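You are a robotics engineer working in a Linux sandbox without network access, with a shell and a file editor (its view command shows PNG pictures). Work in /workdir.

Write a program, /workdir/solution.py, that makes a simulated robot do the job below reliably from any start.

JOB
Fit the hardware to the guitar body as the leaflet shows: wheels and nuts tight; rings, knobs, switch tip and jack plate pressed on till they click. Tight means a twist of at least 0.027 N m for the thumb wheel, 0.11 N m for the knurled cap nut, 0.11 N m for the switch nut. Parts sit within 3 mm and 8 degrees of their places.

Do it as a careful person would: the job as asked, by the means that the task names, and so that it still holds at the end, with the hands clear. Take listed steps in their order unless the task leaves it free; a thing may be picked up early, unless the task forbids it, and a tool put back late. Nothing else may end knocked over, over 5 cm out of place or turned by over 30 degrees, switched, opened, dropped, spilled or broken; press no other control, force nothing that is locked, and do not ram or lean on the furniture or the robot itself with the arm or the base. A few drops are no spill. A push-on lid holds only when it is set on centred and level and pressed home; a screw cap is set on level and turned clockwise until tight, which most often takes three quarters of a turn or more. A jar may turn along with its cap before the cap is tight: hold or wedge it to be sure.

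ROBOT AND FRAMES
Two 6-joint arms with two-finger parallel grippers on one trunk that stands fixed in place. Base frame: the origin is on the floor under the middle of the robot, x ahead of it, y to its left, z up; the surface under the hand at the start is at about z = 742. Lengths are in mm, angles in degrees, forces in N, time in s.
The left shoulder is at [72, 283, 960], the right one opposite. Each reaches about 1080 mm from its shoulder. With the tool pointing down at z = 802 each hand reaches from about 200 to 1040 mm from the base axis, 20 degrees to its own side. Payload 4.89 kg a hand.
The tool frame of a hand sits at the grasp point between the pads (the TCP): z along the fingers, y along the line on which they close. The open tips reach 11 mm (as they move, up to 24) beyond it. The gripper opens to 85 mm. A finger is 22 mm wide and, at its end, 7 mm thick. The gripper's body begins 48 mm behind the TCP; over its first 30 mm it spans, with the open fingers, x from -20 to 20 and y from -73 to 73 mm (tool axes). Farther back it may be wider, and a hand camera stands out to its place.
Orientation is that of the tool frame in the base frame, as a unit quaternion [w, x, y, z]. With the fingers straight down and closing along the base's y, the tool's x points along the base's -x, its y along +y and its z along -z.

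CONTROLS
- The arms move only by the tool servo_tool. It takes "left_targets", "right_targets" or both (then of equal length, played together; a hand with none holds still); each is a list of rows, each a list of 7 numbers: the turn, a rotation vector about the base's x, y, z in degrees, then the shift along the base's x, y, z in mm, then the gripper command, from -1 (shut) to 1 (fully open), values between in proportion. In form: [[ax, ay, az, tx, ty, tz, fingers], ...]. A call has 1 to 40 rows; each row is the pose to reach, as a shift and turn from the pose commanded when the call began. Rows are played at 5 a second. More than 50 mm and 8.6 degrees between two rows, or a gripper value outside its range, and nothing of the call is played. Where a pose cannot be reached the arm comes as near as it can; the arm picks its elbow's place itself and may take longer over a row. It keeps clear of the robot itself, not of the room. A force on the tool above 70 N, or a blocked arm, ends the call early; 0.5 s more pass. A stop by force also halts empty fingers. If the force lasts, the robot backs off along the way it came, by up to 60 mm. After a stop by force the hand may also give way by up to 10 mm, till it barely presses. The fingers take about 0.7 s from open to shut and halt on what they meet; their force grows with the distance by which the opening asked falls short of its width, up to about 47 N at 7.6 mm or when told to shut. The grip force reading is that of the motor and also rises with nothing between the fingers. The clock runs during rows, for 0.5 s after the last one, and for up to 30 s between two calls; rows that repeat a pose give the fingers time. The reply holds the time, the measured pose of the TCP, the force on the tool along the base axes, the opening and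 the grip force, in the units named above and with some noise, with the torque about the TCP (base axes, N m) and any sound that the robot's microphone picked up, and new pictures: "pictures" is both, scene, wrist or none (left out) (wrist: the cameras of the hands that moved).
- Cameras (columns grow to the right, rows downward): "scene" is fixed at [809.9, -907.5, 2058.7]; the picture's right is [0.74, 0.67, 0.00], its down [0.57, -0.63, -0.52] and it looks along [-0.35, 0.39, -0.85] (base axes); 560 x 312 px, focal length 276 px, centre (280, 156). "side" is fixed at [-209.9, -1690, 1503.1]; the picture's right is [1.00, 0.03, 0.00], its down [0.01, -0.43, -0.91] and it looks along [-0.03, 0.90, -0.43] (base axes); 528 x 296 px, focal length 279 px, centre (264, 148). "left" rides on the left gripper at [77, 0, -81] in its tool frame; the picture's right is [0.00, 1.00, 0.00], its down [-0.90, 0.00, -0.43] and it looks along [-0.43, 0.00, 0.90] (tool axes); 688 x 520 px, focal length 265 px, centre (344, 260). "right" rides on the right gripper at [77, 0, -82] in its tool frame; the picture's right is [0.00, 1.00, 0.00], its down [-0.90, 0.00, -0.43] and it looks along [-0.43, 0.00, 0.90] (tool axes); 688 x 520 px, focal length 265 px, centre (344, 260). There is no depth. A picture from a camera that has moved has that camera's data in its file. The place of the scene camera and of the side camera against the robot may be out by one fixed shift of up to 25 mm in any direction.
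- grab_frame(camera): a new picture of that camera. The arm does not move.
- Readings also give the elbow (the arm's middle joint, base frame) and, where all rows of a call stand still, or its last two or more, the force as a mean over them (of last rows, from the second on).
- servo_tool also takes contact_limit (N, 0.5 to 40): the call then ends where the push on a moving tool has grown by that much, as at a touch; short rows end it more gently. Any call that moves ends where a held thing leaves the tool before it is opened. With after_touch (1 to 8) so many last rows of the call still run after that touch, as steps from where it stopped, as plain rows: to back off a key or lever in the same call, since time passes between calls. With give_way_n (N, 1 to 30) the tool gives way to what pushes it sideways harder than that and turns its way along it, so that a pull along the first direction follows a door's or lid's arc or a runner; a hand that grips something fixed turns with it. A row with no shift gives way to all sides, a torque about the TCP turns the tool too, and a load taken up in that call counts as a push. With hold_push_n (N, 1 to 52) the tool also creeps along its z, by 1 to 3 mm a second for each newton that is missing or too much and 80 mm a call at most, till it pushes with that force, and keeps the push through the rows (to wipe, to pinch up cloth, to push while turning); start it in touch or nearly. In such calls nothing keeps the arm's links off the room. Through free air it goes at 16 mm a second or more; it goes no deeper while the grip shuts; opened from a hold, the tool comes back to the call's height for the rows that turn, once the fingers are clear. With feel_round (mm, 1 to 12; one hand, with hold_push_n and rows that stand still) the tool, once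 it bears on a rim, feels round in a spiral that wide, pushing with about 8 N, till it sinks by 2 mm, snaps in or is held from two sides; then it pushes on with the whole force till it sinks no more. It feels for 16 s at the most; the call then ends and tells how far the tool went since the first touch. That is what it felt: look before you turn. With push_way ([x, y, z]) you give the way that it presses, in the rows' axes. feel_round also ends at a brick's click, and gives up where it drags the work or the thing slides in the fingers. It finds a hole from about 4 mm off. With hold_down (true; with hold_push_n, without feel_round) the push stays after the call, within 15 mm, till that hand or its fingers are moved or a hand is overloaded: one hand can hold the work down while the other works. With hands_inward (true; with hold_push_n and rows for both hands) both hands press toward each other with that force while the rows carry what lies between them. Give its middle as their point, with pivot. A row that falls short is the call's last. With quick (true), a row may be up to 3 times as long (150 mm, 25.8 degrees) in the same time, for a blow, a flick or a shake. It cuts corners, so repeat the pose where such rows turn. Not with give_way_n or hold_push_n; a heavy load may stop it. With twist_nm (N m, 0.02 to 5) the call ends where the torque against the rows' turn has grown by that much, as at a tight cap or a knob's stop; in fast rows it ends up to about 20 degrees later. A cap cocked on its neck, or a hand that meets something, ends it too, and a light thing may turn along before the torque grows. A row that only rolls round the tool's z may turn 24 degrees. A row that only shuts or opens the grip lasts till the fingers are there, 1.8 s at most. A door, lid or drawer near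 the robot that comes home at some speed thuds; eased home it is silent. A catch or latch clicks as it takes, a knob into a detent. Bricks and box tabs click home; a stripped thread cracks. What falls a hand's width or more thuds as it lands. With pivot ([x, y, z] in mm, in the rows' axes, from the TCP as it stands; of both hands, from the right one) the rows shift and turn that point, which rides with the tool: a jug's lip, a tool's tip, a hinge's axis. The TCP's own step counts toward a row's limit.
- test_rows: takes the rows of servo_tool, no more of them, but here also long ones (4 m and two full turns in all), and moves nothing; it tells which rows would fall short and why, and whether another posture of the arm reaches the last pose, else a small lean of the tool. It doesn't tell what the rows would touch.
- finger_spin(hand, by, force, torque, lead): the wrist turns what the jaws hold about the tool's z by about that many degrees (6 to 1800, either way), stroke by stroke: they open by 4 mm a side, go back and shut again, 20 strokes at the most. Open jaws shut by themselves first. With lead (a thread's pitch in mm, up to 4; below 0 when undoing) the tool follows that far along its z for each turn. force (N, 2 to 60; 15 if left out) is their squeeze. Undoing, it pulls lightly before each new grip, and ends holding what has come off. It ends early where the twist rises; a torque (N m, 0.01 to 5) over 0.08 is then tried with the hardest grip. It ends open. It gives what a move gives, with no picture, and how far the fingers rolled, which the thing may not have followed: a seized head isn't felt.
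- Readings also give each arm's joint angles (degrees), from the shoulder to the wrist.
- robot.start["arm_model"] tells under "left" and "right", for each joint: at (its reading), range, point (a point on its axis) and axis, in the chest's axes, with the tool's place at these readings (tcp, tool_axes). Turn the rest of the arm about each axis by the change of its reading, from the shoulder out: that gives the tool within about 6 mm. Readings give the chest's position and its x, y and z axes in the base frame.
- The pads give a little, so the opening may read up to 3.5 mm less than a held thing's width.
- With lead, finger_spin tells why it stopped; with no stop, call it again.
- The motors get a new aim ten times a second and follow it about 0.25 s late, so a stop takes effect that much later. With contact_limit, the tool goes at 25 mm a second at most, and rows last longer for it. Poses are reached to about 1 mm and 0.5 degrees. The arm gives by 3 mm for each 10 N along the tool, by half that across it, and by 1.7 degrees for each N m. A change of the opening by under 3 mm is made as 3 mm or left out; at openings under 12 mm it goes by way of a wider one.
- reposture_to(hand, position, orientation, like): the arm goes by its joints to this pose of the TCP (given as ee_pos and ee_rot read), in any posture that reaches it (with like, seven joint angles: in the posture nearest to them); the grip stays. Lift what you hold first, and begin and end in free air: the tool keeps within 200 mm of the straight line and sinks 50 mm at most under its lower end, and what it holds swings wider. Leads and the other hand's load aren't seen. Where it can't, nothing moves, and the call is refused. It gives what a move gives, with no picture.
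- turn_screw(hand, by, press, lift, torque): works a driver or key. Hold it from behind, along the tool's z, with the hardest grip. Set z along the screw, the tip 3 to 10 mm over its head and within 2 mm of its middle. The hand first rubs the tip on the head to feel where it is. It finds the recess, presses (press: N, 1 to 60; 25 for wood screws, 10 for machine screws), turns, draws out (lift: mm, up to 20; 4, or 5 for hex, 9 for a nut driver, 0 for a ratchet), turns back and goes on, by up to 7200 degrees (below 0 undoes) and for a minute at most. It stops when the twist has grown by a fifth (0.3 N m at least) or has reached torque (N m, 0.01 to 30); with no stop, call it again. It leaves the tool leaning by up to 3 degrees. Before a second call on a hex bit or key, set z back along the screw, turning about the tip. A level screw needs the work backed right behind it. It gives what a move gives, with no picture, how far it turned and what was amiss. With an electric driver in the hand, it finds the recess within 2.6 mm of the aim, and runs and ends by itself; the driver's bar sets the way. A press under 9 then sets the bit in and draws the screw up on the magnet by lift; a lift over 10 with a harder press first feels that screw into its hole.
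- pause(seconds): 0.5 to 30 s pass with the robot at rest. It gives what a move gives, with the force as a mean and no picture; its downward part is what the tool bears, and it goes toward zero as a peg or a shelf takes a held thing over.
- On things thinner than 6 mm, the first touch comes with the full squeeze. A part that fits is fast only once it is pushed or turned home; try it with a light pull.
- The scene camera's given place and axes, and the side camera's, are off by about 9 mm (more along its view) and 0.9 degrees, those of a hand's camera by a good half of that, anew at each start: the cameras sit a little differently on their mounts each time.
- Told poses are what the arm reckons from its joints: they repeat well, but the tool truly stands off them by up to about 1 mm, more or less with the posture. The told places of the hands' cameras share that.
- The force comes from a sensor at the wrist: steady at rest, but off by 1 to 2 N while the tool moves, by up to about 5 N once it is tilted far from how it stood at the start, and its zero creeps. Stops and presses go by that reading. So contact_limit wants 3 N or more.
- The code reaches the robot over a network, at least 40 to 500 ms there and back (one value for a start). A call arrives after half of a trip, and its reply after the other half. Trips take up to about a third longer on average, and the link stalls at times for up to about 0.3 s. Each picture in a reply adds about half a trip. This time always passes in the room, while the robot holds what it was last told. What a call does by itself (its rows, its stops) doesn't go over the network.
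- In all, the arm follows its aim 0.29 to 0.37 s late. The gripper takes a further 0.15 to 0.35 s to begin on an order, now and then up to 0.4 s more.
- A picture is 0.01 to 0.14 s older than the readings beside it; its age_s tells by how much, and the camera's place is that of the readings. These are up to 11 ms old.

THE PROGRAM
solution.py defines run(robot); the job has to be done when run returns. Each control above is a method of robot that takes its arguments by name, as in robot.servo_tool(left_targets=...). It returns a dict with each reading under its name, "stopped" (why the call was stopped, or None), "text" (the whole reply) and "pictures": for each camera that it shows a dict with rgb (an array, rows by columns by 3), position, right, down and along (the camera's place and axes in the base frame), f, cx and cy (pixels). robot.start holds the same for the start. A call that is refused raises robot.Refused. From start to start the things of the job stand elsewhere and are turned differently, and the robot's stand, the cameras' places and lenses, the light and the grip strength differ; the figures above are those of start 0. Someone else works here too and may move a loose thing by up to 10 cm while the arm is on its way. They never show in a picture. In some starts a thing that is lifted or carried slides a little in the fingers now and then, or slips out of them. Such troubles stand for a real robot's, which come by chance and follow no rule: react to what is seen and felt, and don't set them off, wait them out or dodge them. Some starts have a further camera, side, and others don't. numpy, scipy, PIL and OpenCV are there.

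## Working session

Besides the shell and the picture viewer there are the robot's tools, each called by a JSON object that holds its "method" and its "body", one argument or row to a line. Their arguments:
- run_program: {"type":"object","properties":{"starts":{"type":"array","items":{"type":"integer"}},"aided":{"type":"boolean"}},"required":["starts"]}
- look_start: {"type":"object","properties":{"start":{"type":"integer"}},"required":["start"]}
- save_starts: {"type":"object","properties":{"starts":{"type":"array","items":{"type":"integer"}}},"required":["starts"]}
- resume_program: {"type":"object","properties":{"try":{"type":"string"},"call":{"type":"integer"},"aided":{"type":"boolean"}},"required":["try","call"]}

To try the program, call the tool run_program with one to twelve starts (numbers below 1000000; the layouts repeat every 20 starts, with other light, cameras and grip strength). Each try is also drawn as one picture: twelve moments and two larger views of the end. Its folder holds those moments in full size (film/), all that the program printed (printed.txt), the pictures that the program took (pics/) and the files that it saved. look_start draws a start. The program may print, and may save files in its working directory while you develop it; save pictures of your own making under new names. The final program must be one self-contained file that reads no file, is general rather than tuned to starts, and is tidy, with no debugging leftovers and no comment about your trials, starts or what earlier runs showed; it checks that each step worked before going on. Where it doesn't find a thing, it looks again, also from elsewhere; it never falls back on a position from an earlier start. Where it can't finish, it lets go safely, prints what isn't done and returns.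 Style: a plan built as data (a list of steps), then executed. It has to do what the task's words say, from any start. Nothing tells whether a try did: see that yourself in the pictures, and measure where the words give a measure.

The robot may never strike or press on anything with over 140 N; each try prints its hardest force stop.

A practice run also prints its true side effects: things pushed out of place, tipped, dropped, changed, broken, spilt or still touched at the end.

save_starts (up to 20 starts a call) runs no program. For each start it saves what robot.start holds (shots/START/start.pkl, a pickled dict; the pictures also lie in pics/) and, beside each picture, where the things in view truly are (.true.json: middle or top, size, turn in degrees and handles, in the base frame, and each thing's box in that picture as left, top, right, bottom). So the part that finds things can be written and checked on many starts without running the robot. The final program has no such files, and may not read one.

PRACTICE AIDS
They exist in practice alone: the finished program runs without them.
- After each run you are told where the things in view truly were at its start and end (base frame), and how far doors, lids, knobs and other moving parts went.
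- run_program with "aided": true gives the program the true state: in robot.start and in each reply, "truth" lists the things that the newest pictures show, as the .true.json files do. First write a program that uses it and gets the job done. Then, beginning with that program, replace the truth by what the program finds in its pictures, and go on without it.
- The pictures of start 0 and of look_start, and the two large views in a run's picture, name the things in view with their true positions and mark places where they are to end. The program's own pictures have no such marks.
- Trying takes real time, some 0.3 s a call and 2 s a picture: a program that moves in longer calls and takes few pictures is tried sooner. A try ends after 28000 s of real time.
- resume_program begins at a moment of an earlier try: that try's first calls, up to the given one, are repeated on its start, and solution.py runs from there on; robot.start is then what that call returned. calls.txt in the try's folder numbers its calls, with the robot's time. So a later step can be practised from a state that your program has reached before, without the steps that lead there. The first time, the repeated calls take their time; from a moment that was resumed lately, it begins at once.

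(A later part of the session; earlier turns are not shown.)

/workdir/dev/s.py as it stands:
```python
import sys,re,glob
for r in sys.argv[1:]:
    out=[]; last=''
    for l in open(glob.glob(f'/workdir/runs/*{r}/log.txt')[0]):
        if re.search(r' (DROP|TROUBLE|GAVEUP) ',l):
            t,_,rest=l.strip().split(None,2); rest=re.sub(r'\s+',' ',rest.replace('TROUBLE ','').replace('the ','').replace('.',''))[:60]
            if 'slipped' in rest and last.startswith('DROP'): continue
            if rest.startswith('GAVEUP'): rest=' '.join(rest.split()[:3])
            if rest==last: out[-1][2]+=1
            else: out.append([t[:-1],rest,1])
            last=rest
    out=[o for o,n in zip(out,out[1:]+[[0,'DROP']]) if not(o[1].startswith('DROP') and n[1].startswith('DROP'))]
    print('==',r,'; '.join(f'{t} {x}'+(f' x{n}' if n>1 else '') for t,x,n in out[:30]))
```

{"method": "run_program", "body": {
  "starts": [502,508,516,518,510,514,503,513,504,506,512,515],
  "aided": true
}}

```text
start 502: the program ran to its end; ended at 1939 s after 626 calls; force stops 0; side effects: none; picture: runs/018_start502/film.png
truly, at the start (base frame, mm): white pickup middle [586.0, 306.0, 761.0], turned -83.0 degrees; black pickup middle [474.0, 185.0, 748.0], turned 4.0 degrees; wide silver pickup middle [760.0, 182.0, 761.0], turned 66.0 degrees; guitar bridge middle [598.0, 202.0, 760.0], turned 1.0 degrees; tailpiece middle [550.0, 202.0, 761.0], turned 1.0 degrees; switch washer middle [553.0, -437.0, 756.0], turned -89.0 degrees; narrow pickup ring middle [783.0, 263.0, 757.0], turned 1.0 degrees; narrow pickup ring middle [728.0, 262.0, 757.0], turned 1.0 degrees; wide pickup ring middle [664.0, 262.0, 757.0], turned 1.0 degrees; thumb wheel middle [551.0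, -316.0, 757.0], turned -89.0 degrees; knurled cap nut middle [611.0, -316.0, 762.0], turned -89.0 degrees; thumb wheel middle [552.0, -377.0, 757.0], turned -89.0 degrees; knurled cap nut middle [612.0, -376.0, 762.0], turned -89.0 degrees; black knob middle [671.0, -315.0, 763.0], turned -89.0 degrees; black knob middle [672.0, -375.0, 763.0], turned -89.0 degrees; cream knob middle [732.0, -314.0, 763.0], turned -89.0 degrees
truly, at the end (base frame, mm): white pickup middle [665.0, -146.0, 785.0], turned -89.0 degrees; black pickup middle [664.0, -96.0, 785.0], turned 91.0 degrees; wide silver pickup middle [663.0, -41.0, 785.0], turned 91.0 degrees; guitar bridge middle [662.0, 3.0, 800.0], turned 91.0 degrees; tailpiece middle [661.0, 42.0, 797.0], turned 91.0 degrees; switch washer middle [592.0, -159.0, 788.0], turned -64.0 degrees; narrow pickup ring middle [665.0, -147.0, 790.0], turned 91.0 degrees; narrow pickup ring middle [664.0, -97.0, 790.0], turned 91.0 degrees; wide pickup ring middle [662.0, -41.0, 790.0], turned 91.0 degrees; thumb wheel middle [696.0, 3.0, 793.0], turned -72.0 degrees; knurled cap nut middle [699.0, 42.0, 805.0], turned 46.0 degrees; thumb wheel middle [627.0, 2.0, 793.0], turned -43.0 degrees; black knob middle [580.0, 4.0, 799.0], turned -56.0 degrees; black knob middle [581.0, -41.0, 799.0], turned -57.0 degrees; cream knob middle [548.0, 25.0, 799.0], turned -62.0 degrees; cream knob middle [547.0, -19.0, 799.0], turned -87.0 degrees
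0 troubles; All parts are fitted.

start 508: the program ran to its end; ended at 2016 s after 623 calls; force stops 0; side effects: none; picture: runs/018_start508/film.png
truly, at the start (base frame, mm): white pickup middle [821.0, 235.0, 758.0], turned 105.0 degrees; black pickup middle [890.0, 327.0, 745.0], turned 107.0 degrees; wide silver pickup middle [709.0, 209.0, 758.0], turned 3.0 degrees; guitar bridge middle [639.0, 250.0, 757.0], turned 3.0 degrees; tailpiece middle [590.0, 247.0, 758.0], turned 3.0 degrees; switch washer middle [619.0, -398.0, 752.0], turned -87.0 degrees; narrow pickup ring middle [824.0, 319.0, 754.0], turned 3.0 degrees; narrow pickup ring middle [767.0, 316.0, 754.0], turned 3.0 degrees; wide pickup ring middle [703.0, 313.0, 754.0], turned 3.0 degrees; thumb wheel middle [612.0, -277.0, 754.0], turned -87.0 degrees; knurled cap nut middle [673.0, -273.0, 759.0], turned -87.0 degrees; thumb wheel middle [616.0, -337.0, 754.0], turned -87.0 degrees; knurled cap nut middle [676.0, -334.0, 759.0], turned -87.0 degrees; black knob middle [734.0, -270.0, 759.0], turned -87.0 degrees; black knob middle [737.0, -331.0, 759.0], turned -87.0 degrees; cream knob middle [795.0, -267.0, 759.0], turned -87.0 degrees
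truly, at the end (base frame, mm): white pickup middle [720.0, -101.0, 782.0], turned 93.0 degrees; black pickup middle [718.0, -50.0, 782.0], turned 93.0 degrees; wide silver pickup middle [715.0, 5.0, 782.0], turned 93.0 degrees; guitar bridge middle [712.0, 50.0, 797.0], turned 93.0 degrees; tailpiece middle [710.0, 89.0, 794.0], turned 93.0 degrees; switch washer middle [646.0, -116.0, 785.0], turned -54.0 degrees; narrow pickup ring middle [720.0, -101.0, 787.0], turned 93.0 degrees; narrow pickup ring middle [717.0, -50.0, 787.0], turned 93.0 degrees; wide pickup ring middle [714.0, 6.0, 787.0], turned 93.0 degrees; thumb wheel middle [746.0, 52.0, 790.0], turned 125.0 degrees; knurled cap nut middle [748.0, 91.0, 802.0], turned 19.0 degrees; thumb wheel middle [677.0, 48.0, 790.0], turned 157.0 degrees; black knob middle [629.0, 48.0, 796.0], turned -87.0 degrees; black knob middle [632.0, 3.0, 796.0], turned -87.0 degrees; cream knob middle [596.0, 69.0, 796.0], turned -56.0 degrees; cream knob middle [597.0, 24.0, 796.0], turned -87.0 degrees
1 troubles; All parts are fitted.

start 516: the program ran to its end; ended at 2084 s after 622 calls; force stops 0; side effects: none; picture: runs/018_start516/film.png
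truly, at the start (base frame, mm): white pickup middle [926.0, 251.0, 754.0], turned -165.0 degrees; black pickup middle [822.0, 250.0, 768.0], turned -89.0 degrees; wide silver pickup middle [720.0, 229.0, 768.0], turned 6.0 degrees; guitar bridge middle [645.0, 268.0, 767.0], turned 6.0 degrees; tailpiece middle [595.0, 262.0, 768.0], turned 6.0 degrees; switch washer middle [660.0, -405.0, 762.0], turned -84.0 degrees; narrow pickup ring middle [833.0, 349.0, 764.0], turned 6.0 degrees; narrow pickup ring middle [775.0, 343.0, 764.0], turned 6.0 degrees; wide pickup ring middle [708.0, 336.0, 764.0], turned 6.0 degrees; thumb wheel middle [646.0, -279.0, 764.0], turned -84.0 degrees; knurled cap nut middle [709.0, -272.0, 769.0], turned -84.0 degrees; thumb wheel middle [653.0, -342.0, 764.0], turned -84.0 degrees; knurled cap nut middle [716.0, -335.0, 769.0], turned -84.0 degrees; black knob middle [772.0, -266.0, 769.0], turned -84.0 degrees; black knob middle [779.0, -328.0, 769.0], turned -84.0 degrees; cream knob middle [835.0, -259.0, 769.0], turned -84.0 degrees
truly, at the end (base frame, mm): white pickup middle [749.0, -91.0, 793.0], turned -84.0 degrees; black pickup middle [743.0, -40.0, 793.0], turned -83.0 degrees; wide silver pickup middle [736.0, 19.0, 793.0], turned 96.0 degrees; guitar bridge middle [732.0, 64.0, 809.0], turned 96.0 degrees; tailpiece middle [727.0, 105.0, 806.0], turned 96.0 degrees; switch washer middle [673.0, -112.0, 796.0], turned -53.0 degrees; narrow pickup ring middle [748.0, -91.0, 798.0], turned 96.0 degrees; narrow pickup ring middle [743.0, -39.0, 798.0], turned 96.0 degrees; wide pickup ring middle [736.0, 19.0, 798.0], turned 96.0 degrees; thumb wheel middle [767.0, 68.0, 801.0], turned 172.0 degrees; knurled cap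 nut middle [767.0, 109.0, 813.0], turned -117.0 degrees; thumb wheel middle [696.0, 60.0, 801.0], turned -161.0 degrees; black knob middle [646.0, 58.0, 807.0], turned -83.0 degrees; black knob middle [651.0, 11.0, 807.0], turned -54.0 degrees; cream knob middle [611.0, 77.0, 807.0], turned -54.0 degrees; cream knob middle [614.0, 31.0, 807.0], turned -53.0 degrees
0 troubles; All parts are fitted.

start 518: the program ran to its end; ended at 2098 s after 610 calls; force stops 0; side effects: none; picture: runs/018_start518/film.png
truly, at the start (base frame, mm): white pickup middle [764.0, 268.0, 760.0], turned 0.0 degrees; black pickup middle [708.0, 268.0, 760.0], turned 0.0 degrees; wide silver pickup middle [838.0, 323.0, 747.0], turned -90.0 degrees; guitar bridge middle [577.0, 314.0, 759.0], turned 0.0 degrees; tailpiece middle [528.0, 314.0, 759.0], turned 0.0 degrees; switch washer middle [519.0, -329.0, 754.0], turned -90.0 degrees; narrow pickup ring middle [764.0, 372.0, 756.0], turned 0.0 degrees; narrow pickup ring middle [708.0, 372.0, 756.0], turned 0.0 degrees; wide pickup ring middle [644.0, 372.0, 756.0], turned 0.0 degrees; thumb wheel middle [519.0, -208.0, 756.0], turned -90.0 degrees; knurled cap nut middle [580.0, -208.0, 760.0], turned -90.0 degrees; thumb wheel middle [519.0, -269.0, 756.0], turned -90.0 degrees; knurled cap nut middle [580.0, -269.0, 760.0], turned -90.0 degrees; black knob middle [641.0, -209.0, 761.0], turned -90.0 degrees; black knob middle [640.0, -269.0, 761.0], turned -90.0 degrees; cream knob middle [701.0, -209.0, 761.0], turned -90.0 degrees
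truly, at the end (base frame, mm): white pickup middle [637.0, -41.0, 784.0], turned 90.0 degrees; black pickup middle [637.0, 9.0, 784.0], turned 90.0 degrees; wide silver pickup middle [637.0, 65.0, 784.0], turned -90.0 degrees; guitar bridge middle [637.0, 109.0, 799.0], turned -91.0 degrees; tailpiece middle [637.0, 148.0, 796.0], turned -90.0 degrees; switch washer middle [563.0, -52.0, 787.0], turned -61.0 degrees; narrow pickup ring middle [637.0, -41.0, 788.0], turned -90.0 degrees; narrow pickup ring middle [637.0, 9.0, 788.0], turned -89.0 degrees; wide pickup ring middle [637.0, 65.0, 788.0], turned -90.0 degrees; thumb wheel middle [672.0, 109.0, 791.0], turned 22.0 degrees; knurled cap nut middle [676.0, 148.0, 803.0], turned -104.0 degrees; thumb wheel middle [603.0, 109.0, 791.0], turned 52.0 degrees; black knob middle [555.0, 112.0, 797.0], turned 0.0 degrees; black knob middle [555.0, 67.0, 797.0], turned -60.0 degrees; cream knob middle [524.0, 134.0, 797.0], turned -31.0 degrees; cream knob middle [522.0, 90.0, 797.0], turned -31.0 degrees
0 troubles; All parts are fitted.

start 510: the program ran to its end; ended at 2192 s after 649 calls; force stops 0; side effects: none; picture: runs/018_start510/film.png
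truly, at the start (base frame, mm): white pickup middle [858.0, 247.0, 750.0], turned -3.0 degrees; black pickup middle [881.0, 301.0, 754.0], turned -65.0 degrees; wide silver pickup middle [544.0, 371.0, 768.0], turned -16.0 degrees; guitar bridge middle [602.0, 269.0, 767.0], turned 0.0 degrees; tailpiece middle [553.0, 269.0, 767.0], turned 0.0 degrees; switch washer middle [550.0, -383.0, 762.0], turned -90.0 degrees; narrow pickup ring middle [792.0, 330.0, 764.0], turned 0.0 degrees; narrow pickup ring middle [735.0, 330.0, 764.0], turned 0.0 degrees; wide pickup ring middle [670.0, 329.0, 764.0], turned 0.0 degrees; thumb wheel middle [550.0, -260.0, 764.0], turned -90.0 degrees; knurled cap nut middle [611.0, -260.0, 768.0], turned -90.0 degrees; thumb wheel middle [550.0, -322.0, 764.0], turned -90.0 degrees; knurled cap nut middle [611.0, -321.0, 768.0], turned -90.0 degrees; black knob middle [672.0, -260.0, 769.0], turned -90.0 degrees; black knob middle [673.0, -321.0, 769.0], turned -90.0 degrees; cream knob middle [734.0, -259.0, 769.0], turned -90.0 degrees
truly, at the end (base frame, mm): white pickup middle [666.0, -89.0, 792.0], turned 90.0 degrees; black pickup middle [665.0, -39.0, 792.0], turned -90.0 degrees; wide silver pickup middle [665.0, 18.0, 792.0], turned -90.0 degrees; guitar bridge middle [665.0, 63.0, 807.0], turned 90.0 degrees; tailpiece middle [664.0, 103.0, 804.0], turned 90.0 degrees; switch washer middle [591.0, -101.0, 795.0], turned -56.0 degrees; narrow pickup ring middle [665.0, -89.0, 797.0], turned -90.0 degrees; narrow pickup ring middle [665.0, -38.0, 797.0], turned -90.0 degrees; wide pickup ring middle [665.0, 19.0, 797.0], turned -89.0 degrees; thumb wheel middle [699.0, 63.0, 800.0], turned 122.0 degrees; knurled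 cap nut middle [703.0, 103.0, 812.0], turned -15.0 degrees; thumb wheel middle [629.0, 63.0, 800.0], turned -171.0 degrees; black knob middle [581.0, 65.0, 806.0], turned -91.0 degrees; black knob middle [581.0, 20.0, 806.0], turned -119.0 degrees; cream knob middle [549.0, 88.0, 806.0], turned -59.0 degrees; cream knob middle [547.0, 42.0, 806.0], turned -60.0 degrees
2 troubles; All parts are fitted.

start 514: the program ran to its end; ended at 5147 s after 1656 calls; force stops 0; side effects: none; picture: runs/018_start514/film.png
truly, at the start (base frame, mm): white pickup middle [603.0, 268.0, 767.0], turned 23.0 degrees; black pickup middle [970.0, 213.0, 749.0], turned -55.0 degrees; wide silver pickup middle [757.0, 198.0, 767.0], turned -87.0 degrees; guitar bridge middle [699.0, 279.0, 766.0], turned -4.0 degrees; tailpiece middle [647.0, 282.0, 767.0], turned -4.0 degrees; switch washer middle [590.0, -399.0, 761.0], turned -94.0 degrees; narrow pickup ring middle [902.0, 326.0, 763.0], turned -4.0 degrees; narrow pickup ring middle [843.0, 331.0, 763.0], turned -4.0 degrees; wide pickup ring middle [775.0, 336.0, 763.0], turned -4.0 degrees; thumb wheel middle [600.0, -271.0, 763.0], turned -94.0 degrees; knurled cap nut middle [664.0, -275.0, 768.0], turned -94.0 degrees; thumb wheel middle [595.0, -335.0, 763.0], turned -94.0 degrees; knurled cap nut middle [659.0, -340.0, 768.0], turned -94.0 degrees; black knob middle [728.0, -280.0, 768.0], turned -94.0 degrees; black knob middle [723.0, -344.0, 768.0], turned -94.0 degrees; cream knob middle [792.0, -285.0, 768.0], turned -94.0 degrees
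truly, at the end (base frame, mm): white pickup middle [730.0, -102.0, 793.0], turned 84.0 degrees; black pickup middle [734.0, -49.0, 793.0], turned 85.0 degrees; wide silver pickup middle [740.0, 11.0, 793.0], turned -94.0 degrees; guitar bridge middle [744.0, 57.0, 809.0], turned -95.0 degrees; tailpiece middle [747.0, 99.0, 805.0], turned -95.0 degrees; switch washer middle [651.0, -107.0, 796.0], turned -65.0 degrees; narrow pickup ring middle [730.0, -102.0, 798.0], turned -95.0 degrees; narrow pickup ring middle [735.0, -49.0, 798.0], turned -95.0 degrees; wide pickup ring middle [740.0, 10.0, 798.0], turned -94.0 degrees; thumb wheel middle [780.0, 54.0, 801.0], turned 75.0 degrees; knurled cap nut middle [788.0, 95.0, 813.0], turned -156.0 degrees; thumb wheel middle [707.0, 60.0, 801.0], turned 123.0 degrees; knurled cap nut middle [707.0, 102.0, 813.0], turned -151.0 degrees; black knob middle [728.0, -280.0, 768.0], turned -94.0 degrees; cream knob middle [793.0, -285.0, 768.0], turned -94.0 degrees; cream knob middle [788.0, -349.0, 768.0], turned -94.0 degrees
18 troubles; Stopped: the switch nut could not be fitted. Not fitted: switch nut, switch tip, cream knob, cream knob, black knob, black knob

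start 503: the program ran to its end; ended at 220 s after 94 calls; force stops 0; side effects: none; picture: runs/018_start503/film.png
truly, at the start (base frame, mm): white pickup middle [992.0, 244.0, 748.0], turned -90.0 degrees; black pickup middle [583.0, 227.0, 744.0], turned -134.0 degrees; wide silver pickup middle [824.0, 217.0, 761.0], turned -151.0 degrees; guitar bridge middle [712.0, 266.0, 760.0], turned 4.0 degrees; tailpiece middle [664.0, 263.0, 761.0], turned 4.0 degrees; switch washer middle [700.0, -375.0, 756.0], turned -86.0 degrees; narrow pickup ring middle [894.0, 337.0, 757.0], turned 4.0 degrees; narrow pickup ring middle [838.0, 333.0, 757.0], turned 4.0 degrees; wide pickup ring middle [775.0, 329.0, 757.0], turned 4.0 degrees; thumb wheel middle [692.0, -255.0, 757.0], turned -86.0 degrees; knurled cap nut middle [752.0, -251.0, 762.0], turned -86.0 degrees; thumb wheel middle [696.0, -315.0, 757.0], turned -86.0 degrees; knurled cap nut middle [756.0, -311.0, 762.0], turned -86.0 degrees; black knob middle [812.0, -247.0, 762.0], turned -86.0 degrees; black knob middle [816.0, -307.0, 762.0], turned -86.0 degrees; cream knob middle [872.0, -243.0, 762.0], turned -86.0 degrees
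truly, at the end (base frame, mm): white pickup middle [992.0, 244.0, 748.0], turned -90.0 degrees; black pickup middle [583.0, 227.0, 744.0], turned -134.0 degrees; wide silver pickup middle [824.0, 217.0, 761.0], turned -151.0 degrees; guitar bridge middle [712.0, 266.0, 760.0], turned 4.0 degrees; tailpiece middle [664.0, 263.0, 761.0], turned 4.0 degrees; switch washer middle [700.0, -375.0, 756.0], turned -86.0 degrees; narrow pickup ring middle [894.0, 337.0, 757.0], turned 4.0 degrees; narrow pickup ring middle [838.0, 333.0, 757.0], turned 4.0 degrees; wide pickup ring middle [775.0, 329.0, 757.0], turned 4.0 degrees; thumb wheel middle [692.0, -255.0, 757.0], turned -86.0 degrees; knurled cap nut middle [752.0, -251.0, 762.0], turned -86.0 degrees; thumb wheel middle [696.0, -315.0, 757.0], turned -86.0 degrees; knurled cap nut middle [756.0, -311.0, 762.0], turned -86.0 degrees; black knob middle [812.0, -247.0, 762.0], turned -86.0 degrees; black knob middle [816.0, -307.0, 762.0], turned -86.0 degrees; cream knob middle [876.0, -303.0, 762.0], turned -86.0 degrees
1 troubles; Stopped: the guitar body was not found. Not fitted: tailpiece, thumb wheel, thumb wheel, bridge, cap nut, cap nut, silver pickup,

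start 513: the program ran to its end; ended at 2078 s after 691 calls; force stops 0; side effects: none; picture: runs/018_start513/film.png
truly, at the start (base frame, mm): white pickup middle [878.0, 385.0, 752.0], turned -97.0 degrees; black pickup middle [909.0, 380.0, 756.0], turned -5.0 degrees; wide silver pickup middle [690.0, 362.0, 770.0], turned 2.0 degrees; guitar bridge middle [616.0, 408.0, 769.0], turned 2.0 degrees; tailpiece middle [565.0, 406.0, 770.0], turned 2.0 degrees; switch washer middle [582.0, -281.0, 765.0], turned -88.0 degrees; narrow pickup ring middle [814.0, 477.0, 766.0], turned 2.0 degrees; narrow pickup ring middle [754.0, 475.0, 766.0], turned 2.0 degrees; wide pickup ring middle [686.0, 473.0, 766.0], turned 2.0 degrees; thumb wheel middle [577.0, -152.0, 766.0], turned -88.0 degrees; knurled cap nut middle [642.0, -149.0, 771.0], turned -88.0 degrees; thumb wheel middle [579.0, -216.0, 766.0], turned -88.0 degrees; knurled cap nut middle [644.0, -214.0, 771.0], turned -88.0 degrees; black knob middle [706.0, -147.0, 772.0], turned -88.0 degrees; black knob middle [709.0, -212.0, 772.0], turned -88.0 degrees; cream knob middle [771.0, -145.0, 772.0], turned -88.0 degrees
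truly, at the end (base frame, mm): white pickup middle [695.0, 32.0, 796.0], turned 93.0 degrees; black pickup middle [692.0, 85.0, 796.0], turned 93.0 degrees; wide silver pickup middle [689.0, 145.0, 796.0], turned -87.0 degrees; guitar bridge middle [687.0, 192.0, 812.0], turned -87.0 degrees; tailpiece middle [685.0, 233.0, 809.0], turned -87.0 degrees; switch washer middle [616.0, 16.0, 799.0], turned -61.0 degrees; narrow pickup ring middle [695.0, 31.0, 801.0], turned -87.0 degrees; narrow pickup ring middle [692.0, 85.0, 801.0], turned -87.0 degrees; wide pickup ring middle [689.0, 145.0, 801.0], turned -87.0 degrees; thumb wheel middle [724.0, 193.0, 804.0], turned 78.0 degrees; knurled cap nut middle [726.0, 235.0, 817.0], turned 163.0 degrees; thumb wheel middle [650.0, 190.0, 804.0], turned 109.0 degrees; black knob middle [599.0, 190.0, 811.0], turned -89.0 degrees; black knob middle [602.0, 143.0, 811.0], turned -89.0 degrees; cream knob middle [564.0, 213.0, 811.0], turned -58.0 degrees; cream knob middle [565.0, 165.0, 811.0], turned -57.0 degrees
1 troubles; All parts are fitted.

start 504: the program ran to its end; ended at 2318 s after 660 calls; force stops 0; side effects: none; picture: runs/018_start504/film.png
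truly, at the start (base frame, mm): white pickup middle [850.0, 257.0, 747.0], turned 179.0 degrees; black pickup middle [714.0, 339.0, 742.0], turned 65.0 degrees; wide silver pickup middle [549.0, 288.0, 761.0], turned -41.0 degrees; guitar bridge middle [587.0, 198.0, 760.0], turned -3.0 degrees; tailpiece middle [536.0, 201.0, 761.0], turned -3.0 degrees; switch washer middle [491.0, -473.0, 755.0], turned -93.0 degrees; narrow pickup ring middle [787.0, 248.0, 757.0], turned -3.0 degrees; narrow pickup ring middle [728.0, 252.0, 757.0], turned -3.0 degrees; wide pickup ring middle [661.0, 256.0, 757.0], turned -3.0 degrees; thumb wheel middle [498.0, -346.0, 757.0], turned -93.0 degrees; knurled cap nut middle [562.0, -350.0, 761.0], turned -93.0 degrees; thumb wheel middle [494.0, -410.0, 757.0], turned -93.0 degrees; knurled cap nut middle [558.0, -413.0, 761.0], turned -93.0 degrees; black knob middle [625.0, -353.0, 762.0], turned -93.0 degrees; black knob middle [621.0, -417.0, 762.0], turned -93.0 degrees; cream knob middle [689.0, -357.0, 762.0], turned -93.0 degrees
truly, at the end (base frame, mm): white pickup middle [630.0, -177.0, 786.0], turned -93.0 degrees; black pickup middle [632.0, -124.0, 786.0], turned 87.0 degrees; wide silver pickup middle [635.0, -65.0, 786.0], turned -93.0 degrees; guitar bridge middle [638.0, -19.0, 802.0], turned 87.0 degrees; tailpiece middle [640.0, 22.0, 799.0], turned 87.0 degrees; switch washer middle [552.0, -185.0, 789.0], turned -75.0 degrees; narrow pickup ring middle [629.0, -177.0, 791.0], turned -93.0 degrees; narrow pickup ring middle [632.0, -124.0, 791.0], turned -94.0 degrees; wide pickup ring middle [635.0, -65.0, 791.0], turned -93.0 degrees; thumb wheel middle [674.0, -21.0, 794.0], turned -135.0 degrees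; knurled cap nut middle [680.0, 19.0, 807.0], turned -179.0 degrees; thumb wheel middle [602.0, -17.0, 794.0], turned -136.0 degrees; black knob middle [552.0, -12.0, 800.0], turned -93.0 degrees; black knob middle [550.0, -59.0, 800.0], turned -62.0 degrees; cream knob middle [520.0, 13.0, 800.0], turned -62.0 degrees; cream knob middle [516.0, -33.0, 800.0], turned -51.0 degrees
2 troubles; All parts are fitted.

start 506: the program ran to its end; ended at 2750 s after 833 calls; force stops 0; side effects: none; picture: runs/018_start506/film.png
truly, at the start (base frame, mm): white pickup middle [731.0, 379.0, 762.0], turned -139.0 degrees; black pickup middle [517.0, 165.0, 758.0], turned -12.0 degrees; wide silver pickup middle [590.0, 310.0, 776.0], turned -59.0 degrees; guitar bridge middle [645.0, 227.0, 775.0], turned 6.0 degrees; tailpiece middle [595.0, 222.0, 775.0], turned 6.0 degrees; switch washer middle [655.0, -437.0, 770.0], turned -84.0 degrees; narrow pickup ring middle [830.0, 306.0, 772.0], turned 6.0 degrees; narrow pickup ring middle [773.0, 300.0, 772.0], turned 6.0 degrees; wide pickup ring middle [707.0, 294.0, 772.0], turned 6.0 degrees; thumb wheel middle [642.0, -313.0, 772.0], turned -84.0 degrees; knurled cap nut middle [704.0, -306.0, 776.0], turned -84.0 degrees; thumb wheel middle [648.0, -375.0, 772.0], turned -84.0 degrees; knurled cap nut middle [710.0, -368.0, 776.0], turned -84.0 degrees; black knob middle [766.0, -300.0, 777.0], turned -84.0 degrees; black knob middle [772.0, -362.0, 777.0], turned -84.0 degrees; cream knob middle [828.0, -294.0, 777.0], turned -84.0 degrees
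truly, at the end (base frame, mm): white pickup middle [742.0, -129.0, 801.0], turned -85.0 degrees; black pickup middle [736.0, -78.0, 801.0], turned 96.0 degrees; wide silver pickup middle [731.0, -21.0, 801.0], turned -85.0 degrees; guitar bridge middle [726.0, 24.0, 816.0], turned 96.0 degrees; tailpiece middle [723.0, 64.0, 813.0], turned 95.0 degrees; switch washer middle [667.0, -148.0, 804.0], turned -53.0 degrees; narrow pickup ring middle [741.0, -130.0, 805.0], turned 96.0 degrees; narrow pickup ring middle [736.0, -78.0, 805.0], turned 96.0 degrees; wide pickup ring middle [731.0, -21.0, 805.0], turned 96.0 degrees; thumb wheel middle [762.0, 27.0, 808.0], turned -20.0 degrees; knurled cap nut middle [762.0, 68.0, 820.0], turned 23.0 degrees; cream knob middle [834.0, -356.0, 777.0], turned -84.0 degrees; switch nut middle [667.0, -149.0, 809.0], turned -78.0 degrees; switch tip middle [779.0, -424.0, 777.0], turned -84.0 degrees; jack plate middle [639.0, 75.0, 798.0], turned 6.0 degrees; folded red t-shirt middle [444.0, 542.0, 778.0], turned -83.0 degrees
15 troubles; Stopped: the switch nut could not be fitted. Not fitted: switch nut, switch tip, cream knob, cream knob, black knob, black knob

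start 512: the program ran to its end; ended at 2177 s after 658 calls; force stops 0; side effects: none; picture: runs/018_start512/film.png
truly, at the start (base frame, mm): white pickup middle [860.0, 318.0, 745.0], turned 113.0 degrees; black pickup middle [874.0, 221.0, 745.0], turned 92.0 degrees; wide silver pickup middle [801.0, 397.0, 745.0], turned 101.0 degrees; guitar bridge middle [599.0, 249.0, 757.0], turned 2.0 degrees; tailpiece middle [548.0, 248.0, 758.0], turned 2.0 degrees; switch washer middle [565.0, -425.0, 752.0], turned -88.0 degrees; narrow pickup ring middle [793.0, 318.0, 754.0], turned 2.0 degrees; narrow pickup ring middle [734.0, 316.0, 754.0], turned 2.0 degrees; wide pickup ring middle [667.0, 313.0, 754.0], turned 2.0 degrees; thumb wheel middle [561.0, -298.0, 754.0], turned -88.0 degrees; knurled cap nut middle [624.0, -296.0, 759.0], turned -88.0 degrees; thumb wheel middle [563.0, -362.0, 754.0], turned -88.0 degrees; knurled cap nut middle [626.0, -359.0, 759.0], turned -88.0 degrees; black knob middle [687.0, -294.0, 759.0], turned -88.0 degrees; black knob middle [690.0, -357.0, 759.0], turned -88.0 degrees; cream knob middle [751.0, -292.0, 759.0], turned -88.0 degrees
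truly, at the end (base frame, mm): white pickup middle [677.0, -120.0, 784.0], turned 92.0 degrees; black pickup middle [674.0, -66.0, 784.0], turned -88.0 degrees; wide silver pickup middle [672.0, -8.0, 784.0], turned 92.0 degrees; guitar bridge middle [670.0, 38.0, 799.0], turned 92.0 degrees; tailpiece middle [669.0, 79.0, 796.0], turned 92.0 degrees; switch washer middle [599.0, -134.0, 787.0], turned -60.0 degrees; narrow pickup ring middle [676.0, -119.0, 788.0], turned -88.0 degrees; narrow pickup ring middle [674.0, -67.0, 788.0], turned -88.0 degrees; wide pickup ring middle [672.0, -8.0, 788.0], turned -88.0 degrees; thumb wheel middle [706.0, 39.0, 791.0], turned -162.0 degrees; knurled cap nut middle [709.0, 80.0, 804.0], turned 128.0 degrees; thumb wheel middle [634.0, 36.0, 791.0], turned -129.0 degrees; black knob middle [584.0, 38.0, 798.0], turned -89.0 degrees; black knob middle [586.0, -9.0, 798.0], turned -59.0 degrees; cream knob middle [550.0, 60.0, 798.0], turned -59.0 degrees; cream knob middle [550.0, 13.0, 798.0], turned -88.0 degrees
0 troubles; All parts are fitted.

start 515: the program ran to its end; ended at 1994 s after 652 calls; force stops 0; side effects: none; picture: runs/018_start515/film.png
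truly, at the start (base frame, mm): white pickup middle [734.0, 328.0, 756.0], turned -107.0 degrees; black pickup middle [555.0, 196.0, 770.0], turned -163.0 degrees; wide silver pickup middle [892.0, 157.0, 765.0], turned -47.0 degrees; guitar bridge middle [640.0, 182.0, 769.0], turned 5.0 degrees; tailpiece middle [589.0, 177.0, 770.0], turned 5.0 degrees; switch washer middle [644.0, -493.0, 764.0], turned -85.0 degrees; narrow pickup ring middle [829.0, 261.0, 766.0], turned 5.0 degrees; narrow pickup ring middle [771.0, 256.0, 766.0], turned 5.0 degrees; wide pickup ring middle [704.0, 250.0, 766.0], turned 5.0 degrees; thumb wheel middle [632.0, -367.0, 766.0], turned -85.0 degrees; knurled cap nut middle [695.0, -361.0, 771.0], turned -85.0 degrees; thumb wheel middle [638.0, -430.0, 766.0], turned -85.0 degrees; knurled cap nut middle [701.0, -424.0, 771.0], turned -85.0 degrees; black knob middle [758.0, -355.0, 771.0], turned -85.0 degrees; black knob middle [764.0, -418.0, 771.0], turned -85.0 degrees; cream knob middle [821.0, -350.0, 771.0], turned -85.0 degrees
truly, at the end (base frame, mm): white pickup middle [737.0, -181.0, 795.0], turned -84.0 degrees; black pickup middle [731.0, -129.0, 795.0], turned -84.0 degrees; wide silver pickup middle [725.0, -71.0, 795.0], turned 96.0 degrees; guitar bridge middle [721.0, -24.0, 811.0], turned 96.0 degrees; tailpiece middle [717.0, 16.0, 808.0], turned 96.0 degrees; switch washer middle [661.0, -200.0, 798.0], turned -55.0 degrees; narrow pickup ring middle [736.0, -181.0, 800.0], turned 96.0 degrees; narrow pickup ring middle [731.0, -129.0, 800.0], turned 96.0 degrees; wide pickup ring middle [725.0, -71.0, 800.0], turned 96.0 degrees; thumb wheel middle [757.0, -21.0, 803.0], turned 74.0 degrees; knurled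 cap nut middle [757.0, 20.0, 816.0], turned 12.0 degrees; thumb wheel middle [685.0, -29.0, 803.0], turned 105.0 degrees; knurled cap nut middle [677.0, 12.0, 815.0], turned -13.0 degrees; black knob middle [635.0, -31.0, 809.0], turned -54.0 degrees; black knob middle [640.0, -77.0, 809.0], turned -55.0 degrees; cream knob middle [600.0, -10.0, 809.0], turned -54.0 degrees
1 troubles; All parts are fitted.
```

```bash
cd /workdir && python3 dev/s.py 018_start{508,510,514,503,513,504,506,515} | cut -c1-1200; grep -c "leant" runs/018*/log.txt | grep -v ":0"; cat dev/l.sh dev/m.sh; grep -v '^  \.' runs/018_start503/log.txt | cut -c1-250
```

```text
== 018_start508 1475 switch nut slipped out of hand
== 018_start510 549 bridge slipped out of hand; 1252 hand met something on its way down to white pickup
== 018_start514 1152 silver pickup slipped out of hand; 1452 white pickup slipped out of hand; 1749 jack plate slipped out of hand; 1992 switch nut did not come tight x2; 2674 switch nut is not where it was x10; 5126 no hand can get at switch nut x2
== 018_start503 
== 018_start513 1001 silver pickup did not go onto its place
== 018_start504 1207 black pickup slipped out of hand; 1430 wide ring is not where it was
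== 018_start506 1773 switch nut did not come tight; 1896 switch nut is not where it was x5; 2656 no hand can get at switch nut x8
== 018_start515 592 cap nut slipped out of hand
# l.sh run [from] [to]: notes only
grep -v '^  \. ' /workdir/runs/$1/log.txt | awk -v a=${2:-0} -v b=${3:-99999} '{t=$1+0} t>=a&&t<=b' | sed -e 's/ cpu[0-9]*//' -e 's/np.float64//g' -e 's/array//g' -e "s/'//g" -e 's/  */ /g' -e 's/the twist at the wrist rose to the torque asked for/TW/' | cut -c1-${4:-170}
# m.sh run from to: all lines
awk -v a=$2 -v b=$3 '{if($1=="."){if($2+0>0)t=$2+0}else t=$1+0} t>=a&&t<=b' /workdir/runs/$1/log.txt | sed -e 's/ cpu[0-9]*//' -e 's/np.float64//g' -e "s/'//g" -e 's/  */ /g' -e 's/the force on the tool changed by as much as was asked.*/TOUCH/' -e 's/\[ /[/g' | cut -c1-${4:-170}
63s cpu5 coarse [ 13.08   0.69 -11.92  -0.    -0.    -1.35  -0.05  -4.44  -0.02   7.3   -0.17   0.28  -1.05  -2.08   7.07   4.8   -0.21  -0.57   0.87]
63s cpu8 calibrated [ 12.99   0.28 -10.17  -0.03   0.04  -1.18  -0.03  -3.28  -1.64   8.17  -0.53   0.03  -0.57  -4.05   6.53   6.44  -0.37  -0.24   0.74] [0.62 0.31 0.55 0.56 0.57 0.49 0.31 0.67 0.47 0.58 0.54 0.6  0.55 0.51]
135s cpu13 coarse [12.05 -1.21 -9.9  -0.   -0.   -0.85 -0.06 -3.79 -0.78  5.1  -0.27  0.22 -0.81 -2.54  8.37  3.16 -0.07 -0.56  0.7 ]
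135s cpu15 calibrated [ 11.97  -1.77 -10.32  -0.    -0.01  -0.65  -0.03  -3.45  -1.85   8.44  -0.56   0.09  -0.58  -4.21   6.25   6.48  -0.42  -0.21   0.71] [0.6  0.38 0.48 0.59 0.58 0.45 0.26 0.66 0.39 0.55 0.54 0.62 0.62 0.47]
208s cpu20 coarse [12.59  1.25 -8.24  0.   -0.   -1.44 -0.05 -3.86 -0.05  2.17 -0.36  0.18 -1.06 -3.55  8.99  1.26 -0.17 -0.61  1.34]
208s cpu23 calibrated [ 11.95   1.28 -10.22  -0.     0.03  -1.13  -0.03  -3.5   -1.61   8.04  -0.5    0.08  -0.59  -4.05   6.18   6.18  -0.42  -0.22   0.69] [0.61 0.31 0.51 0.59 0.56 0.43 0.24 0.64 0.47 0.56 0.57 0.59 0.58 0.49]
220s cpu23 end rss 209 views 48 calls 94
```

```bash
cd /workdir && sh dev/l.sh 018_start506 1600 1900 210; echo; sh dev/l.sh 018_start514 1900 2330 210
```

```text
1605s inspect switch washer [v121, v122] 0.87 d [-1.69 -0.71 0.48] lean 0.0 (switch washer, ([ 0.3, -0.5, -0.2]), 0)
1614s took switch washer 31.2 31.974 0.061 True [ 0.22 -0. -0.38] bite 4.399 lean 0 off 0
1622s body [-0.64 -0.97 -0.25 0.05 -0.02 0. ] 0.502
1622s hold switch washer [v123] 0.65 d [0.99 0.34 0.45] lean 0.7 [-1.03 -0.45 -0.77] 2.4 (switch washer, ([-0.9, -0.5, 1. ]), 0)
1624s over [0.34 0.02 0.35]
1628s down 5.179 22.2 0 4.808
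1641s body [ 0.33 0.36 -0.42 0.06 0.07 0.09] 0.622
1641s inspect switch washer [v124, v125] 0.76 d [-0.45 -0.06 -0.44] lean 0.0 (switch washer, ([-0.5, 0.1, 0.1]), 0)
1641s misfit switch washer True 0.455 0.512 0.028
1641s STEP switch nut
1650s inspect switch nut [v126, v127] 0.66 d [-1.36 -0.86 0.32] lean 0.0 (switch nut, ([ 0.2, 0.2, -0.1]), 0)
1658s took switch nut 17.5 17.397 1.569 True [0.61 0.04 0.18] bite 3.825 lean 0 off 0
1666s body [-0.22 0.25 0.13 0.04 -0.02 -0.07] 0.671
1666s hold switch nut [v128] 0.81 d [-0.06 0.28 -0.14] lean 0.7 [-0.27 0.14 -0.33] 0.3 (switch washer, ([ -0.4, -0.4, -30.6]), 0)
1669s over [ 0.06 0.54 -0.03]
1672s down 7.033 22.2 8.2 0.6
1678s body [-0.07 0.09 -0.11 0. -0.01 -0.09] 0.703
1725s spin 600.0 False 7.033 [ 0.33 0. -4.74] None 
1773s spin 590.0 False 5.366 [-0.1 0.16 -8.64] the grip shut on nothing 
1773s TROUBLE the switch nut did not come tight
1773s STEP switch nut
1780s inspect switch nut [v130, v131] -0.02 d [-0.56 -0.05 -1.97] lean 0.0 (switch washer, ([ -1.9, -0.5, -20.6]), 0)
1780s inspect switch nut [v130, v131] 0.40 d [-0.09 0.3 -1.05] lean 0.0 (switch washer, ([-2.4, -0.8, -8.1]), 0)
1780s inspect switch nut [v130, v131] 0.41 d [-0.76 0.53 1. ] lean 0.0 (switch washer, ([-1.7, -1.1, -3.9]), 0)
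1795s leads [((0.42), switch nut, ([ 21., -149., 41.])), ((0.41), switch nut, ([ -14., -157., 9.])), ((0.37), switch nut, ([ 26., -166., 8.])), ((0.36), switch nut, ([ 25., -165., 8.]))]
1815s examine switch nut [v135, v136, v137] 0.27 d [0. 0. 0.] lean 90.0 (narrow pickup ring, ([-31.2, 80. , 9.1]), 0)
1815s others [((0.05), switch nut, 90), ((0.17), switch nut, 90), ((0.27), switch nut, 90), ((0.05), switch nut, 90)]
1834s examine switch nut [v138, v139, v140] 0.31 d [0. 0. 0.] lean 90.0 (black knob, ([ 19.8, -80.2, 7.9]), 0)
1834s others [((0.2), switch nut, 90), ((0.18), switch nut, 90), ((0.31), switch nut, 109), ((0.31), switch nut, 90)]
1854s examine switch nut [v141, v142, v143] 0.25 d [0. 0. 0.] lean 73.1 (black knob, ([-15.8, -74.5, -7.1]), 0)
1854s others [((0.25), switch nut, 73), ((0.19), switch nut, 90), ((0.18), switch nut, 90), ((0.12), switch nut, 90)]
1872s leads [((0.5), switch nut, ([147., 99., 41.])), ((0.5), switch nut, ([106., -51., 47.])), ((0.49), switch nut, ([147., 91., 49.])), ((0.49), switch nut, ([145., 94., 7.]))]
1896s examine switch nut [v149, v150, v151] 0.48 d [0. 0. 0.] lean 90.0 (thumb wheel, ([-133. , -13.5, 37.2]), 0)
1896s others [((0.48), switch nut, 90), ((0.33), switch nut, 90), ((0.43), switch nut, 90), ((0.04), switch nut, 90)]
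1896s inspect switch nut [] 0.00 d [-0. -0. -0.] lean 90.0 (thumb wheel, ([-133. , -13.5, 37.2]), 0)
1896s TROUBLE the switch nut is not where it was
1896s STEP switch nut

1903s took switch nut 18.4 17.726 0.89 True [0.04 0.13 0.3 ] bite 3.967 lean 0 off 0
1910s body [-0.03 -0.02 -0.14 0.03 0.02 0.01] 0.485
1910s body [-4. -0.94 -0.13 0.08 0.01 -0.01] 0.427
1910s hold switch nut [v171] 0.66 d [ 0.36 0.1 -0.39] lean 0.6 [-0.36 0.39 -0.3 ] 0.1 (switch washer, ([ -0.4, -0.6, -32.9]), 0)
1912s over [-0.12 -0.63 0.27]
1916s down 8.288 22.2 8.2 0.6
1923s body [ 0.22 0.55 0.13 0.01 0.01 -0.09] 0.64
1968s spin 600.0 False 8.288 [ 0.89 0.35 -5.71] None 
1992s spin 220.0 False 6.622 [ -0.61 0.75 -12.4 ] the grip shut on nothing 
1992s TROUBLE the switch nut did not come tight
1992s STEP switch nut
1998s inspect switch nut [v173, v174] -0.02 d [-0.06 0.17 -1.84] lean 0.0 (switch washer, ([ -2.2, -0.9, -22. ]), 0)
1998s inspect switch nut [v173, v174] 0.45 d [-0.88 0.24 0.06] lean 0.0 (switch washer, ([ -1.4, -1. , -10. ]), 0)
2003s body [-2.06 -1.31 0.14 0.03 0. -0.13] 0.609
2071s spin 600.0 False 8.265 [ 0.27 0.66 -12.41] None 
2138s spin 600.0 False 6.598 [ -0.2 2.5 -12.5] None 
2213s spin 520.0 False 4.931 [ -0.1 2.49 -12.7 ] None 
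2260s spin 600.0 False 3.487 [ 0.42 2.85 -12.61] None 
2305s spin 600.0 False 2.3 [ -0.32 3.71 -12.4 ] None 
```

```bash
cd /workdir && for r in 502 508 516 518 510 513 504 512 515; do echo "== $r"; grep -v '^  \. ' runs/018_start$r/log.txt | awk '/STEP switch nut/{f=1} /STEP switch tip/{f=0} f' | grep " down\| pushed\| felt\| spin" | sed -e 's/ cpu[0-9]*//' -e 's/the twist at the wrist rose to the torque asked for/TW/' -e 's/  */ /g' | cut -d' ' -f2- | cut -c1-60 | tr '\n' '|'; echo; done
```

```text
== 502
down 7.0 22.2 8.2 0.985|spin 600.0 False 7.0 [ 1.08 0.11 -5.87] None |spin 600.0 False 5.334 [ 0.48 0.6 -3.86] None |spin 600.0 False 3.667 [ 0.48 0.5 -2.56] None |spin 61.0 True 2.3 [ 0.48 0.7 -1.56] TW |spin 0.0 True 2.3 [ 0.28 0.49 -2.66] TW |
== 508
down 8.084 22.2 8.2 0.929|spin 600.0 False 8.084 [-0.02 0.42 -6.71] None |spin 600.0 False 6.417 [ 0.17 0.63 -5.01] None |spin 600.0 False 4.751 [ 0.25 1.04 -3.21] None |spin 431.0 True 3.084 [-0.21 0.41 -1.21] TW |spin 0.0 True 2.3 [-0.22 0.61 -2.51] TW |
== 516
down 7.081 22.2 8.2 0.6|spin 600.0 False 7.081 [ 0.41 0.87 -6.01] None |spin 600.0 False 5.414 [ 0.6 0.99 -3.91] None |spin 600.0 False 3.748 [ 0.57 0.28 -2.41] None |spin 12.0 True 2.3 [ 0.56 0.38 -2.51] TW |spin 7.0 True 2.3 [-0.53 0.26 -2.81] TW |
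== 518
down 8.27 22.2 8.2 0.6|spin 600.0 False 8.27 [-0.53 -0.37 -6.85] None |spin 600.0 False 6.604 [-0.23 -0.17 -4.55] None |spin 600.0 False 4.937 [-0.03 0.83 -3.65] None |spin 600.0 False 3.27 [ 0.07 0.23 -2.55] None |spin 19.0 True 2.3 [-0.03 0.34 -1.45] TW |spin 1.0 True 2.3 [-0.43 0.14 -2.95] TW |
== 510
down 7.765 22.2 8.2 0.6|spin 600.0 False 7.765 [-0. -0.26 -6.49] None |spin 600.0 False 6.098 [-0. 0.14 -4.39] None |spin 600.0 False 4.431 [-0.31 0.63 -2.89] None |spin 422.0 True 2.765 [-0.5 0.13 -1.09] TW |spin 0.0 True 2.3 [-0.01 0.84 -1.89] TW |
== 513
down 6.714 22.2 8.2 0.747|spin 600.0 False 6.714 [ 0.77 -0.39 -6.38] None |spin 600.0 False 5.047 [ 0.55 0.09 -3.28] None |spin 600.0 False 3.381 [ 1.12 0.82 -2.08] None |spin 0.0 True 2.3 [-0.15 0.16 -2.28] TW |spin 0.0 True 2.3 [-0.25 0.15 -2.48] TW |
== 504
down 7.197 22.2 8.2 0.839|spin 600.0 False 7.197 [-0.9 -0.05 -5.13] None |spin 600.0 False 5.53 [-0.3 -0.09 -3.33] None |spin 600.0 False 3.864 [-0.17 0.51 -2.13] None |spin 1.0 True 2.3 [-0.37 0.42 -2.23] TW |spin 12.0 True 2.3 [-0.58 0.33 -2.33] TW |
== 512
down 9.352 22.2 8.2 1.231|spin 600.0 False 8.7 [ 0.08 0.6 -7.76] None |spin 600.0 False 7.033 [-0.23 0.59 -5.86] None |spin 600.0 False 5.367 [-0.6 -0.33 -3.56] None |spin 600.0 False 3.7 [-0.64 0.77 -1.86] None |spin 178.0 True 2.3 [-0.62 0.37 -1.66] TW |spin 0.0 True 2.3 [-0.22 0.29 -2.36] TW |
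== 515
down 6.568 22.2 8.2 0.845|spin 600.0 False 6.568 [-0.25 -0.9 -5.46] None |spin 600.0 False 4.901 [-0.07 0.23 -3.36] None |spin 600.0 False 3.235 [-0.25 0.01 -1.26] None |spin 0.0 True 2.3 [-0.53 -0.12 -2.36] TW |spin 0.0 True 2.3 [-0.25 0.01 -2.26] TW |
```

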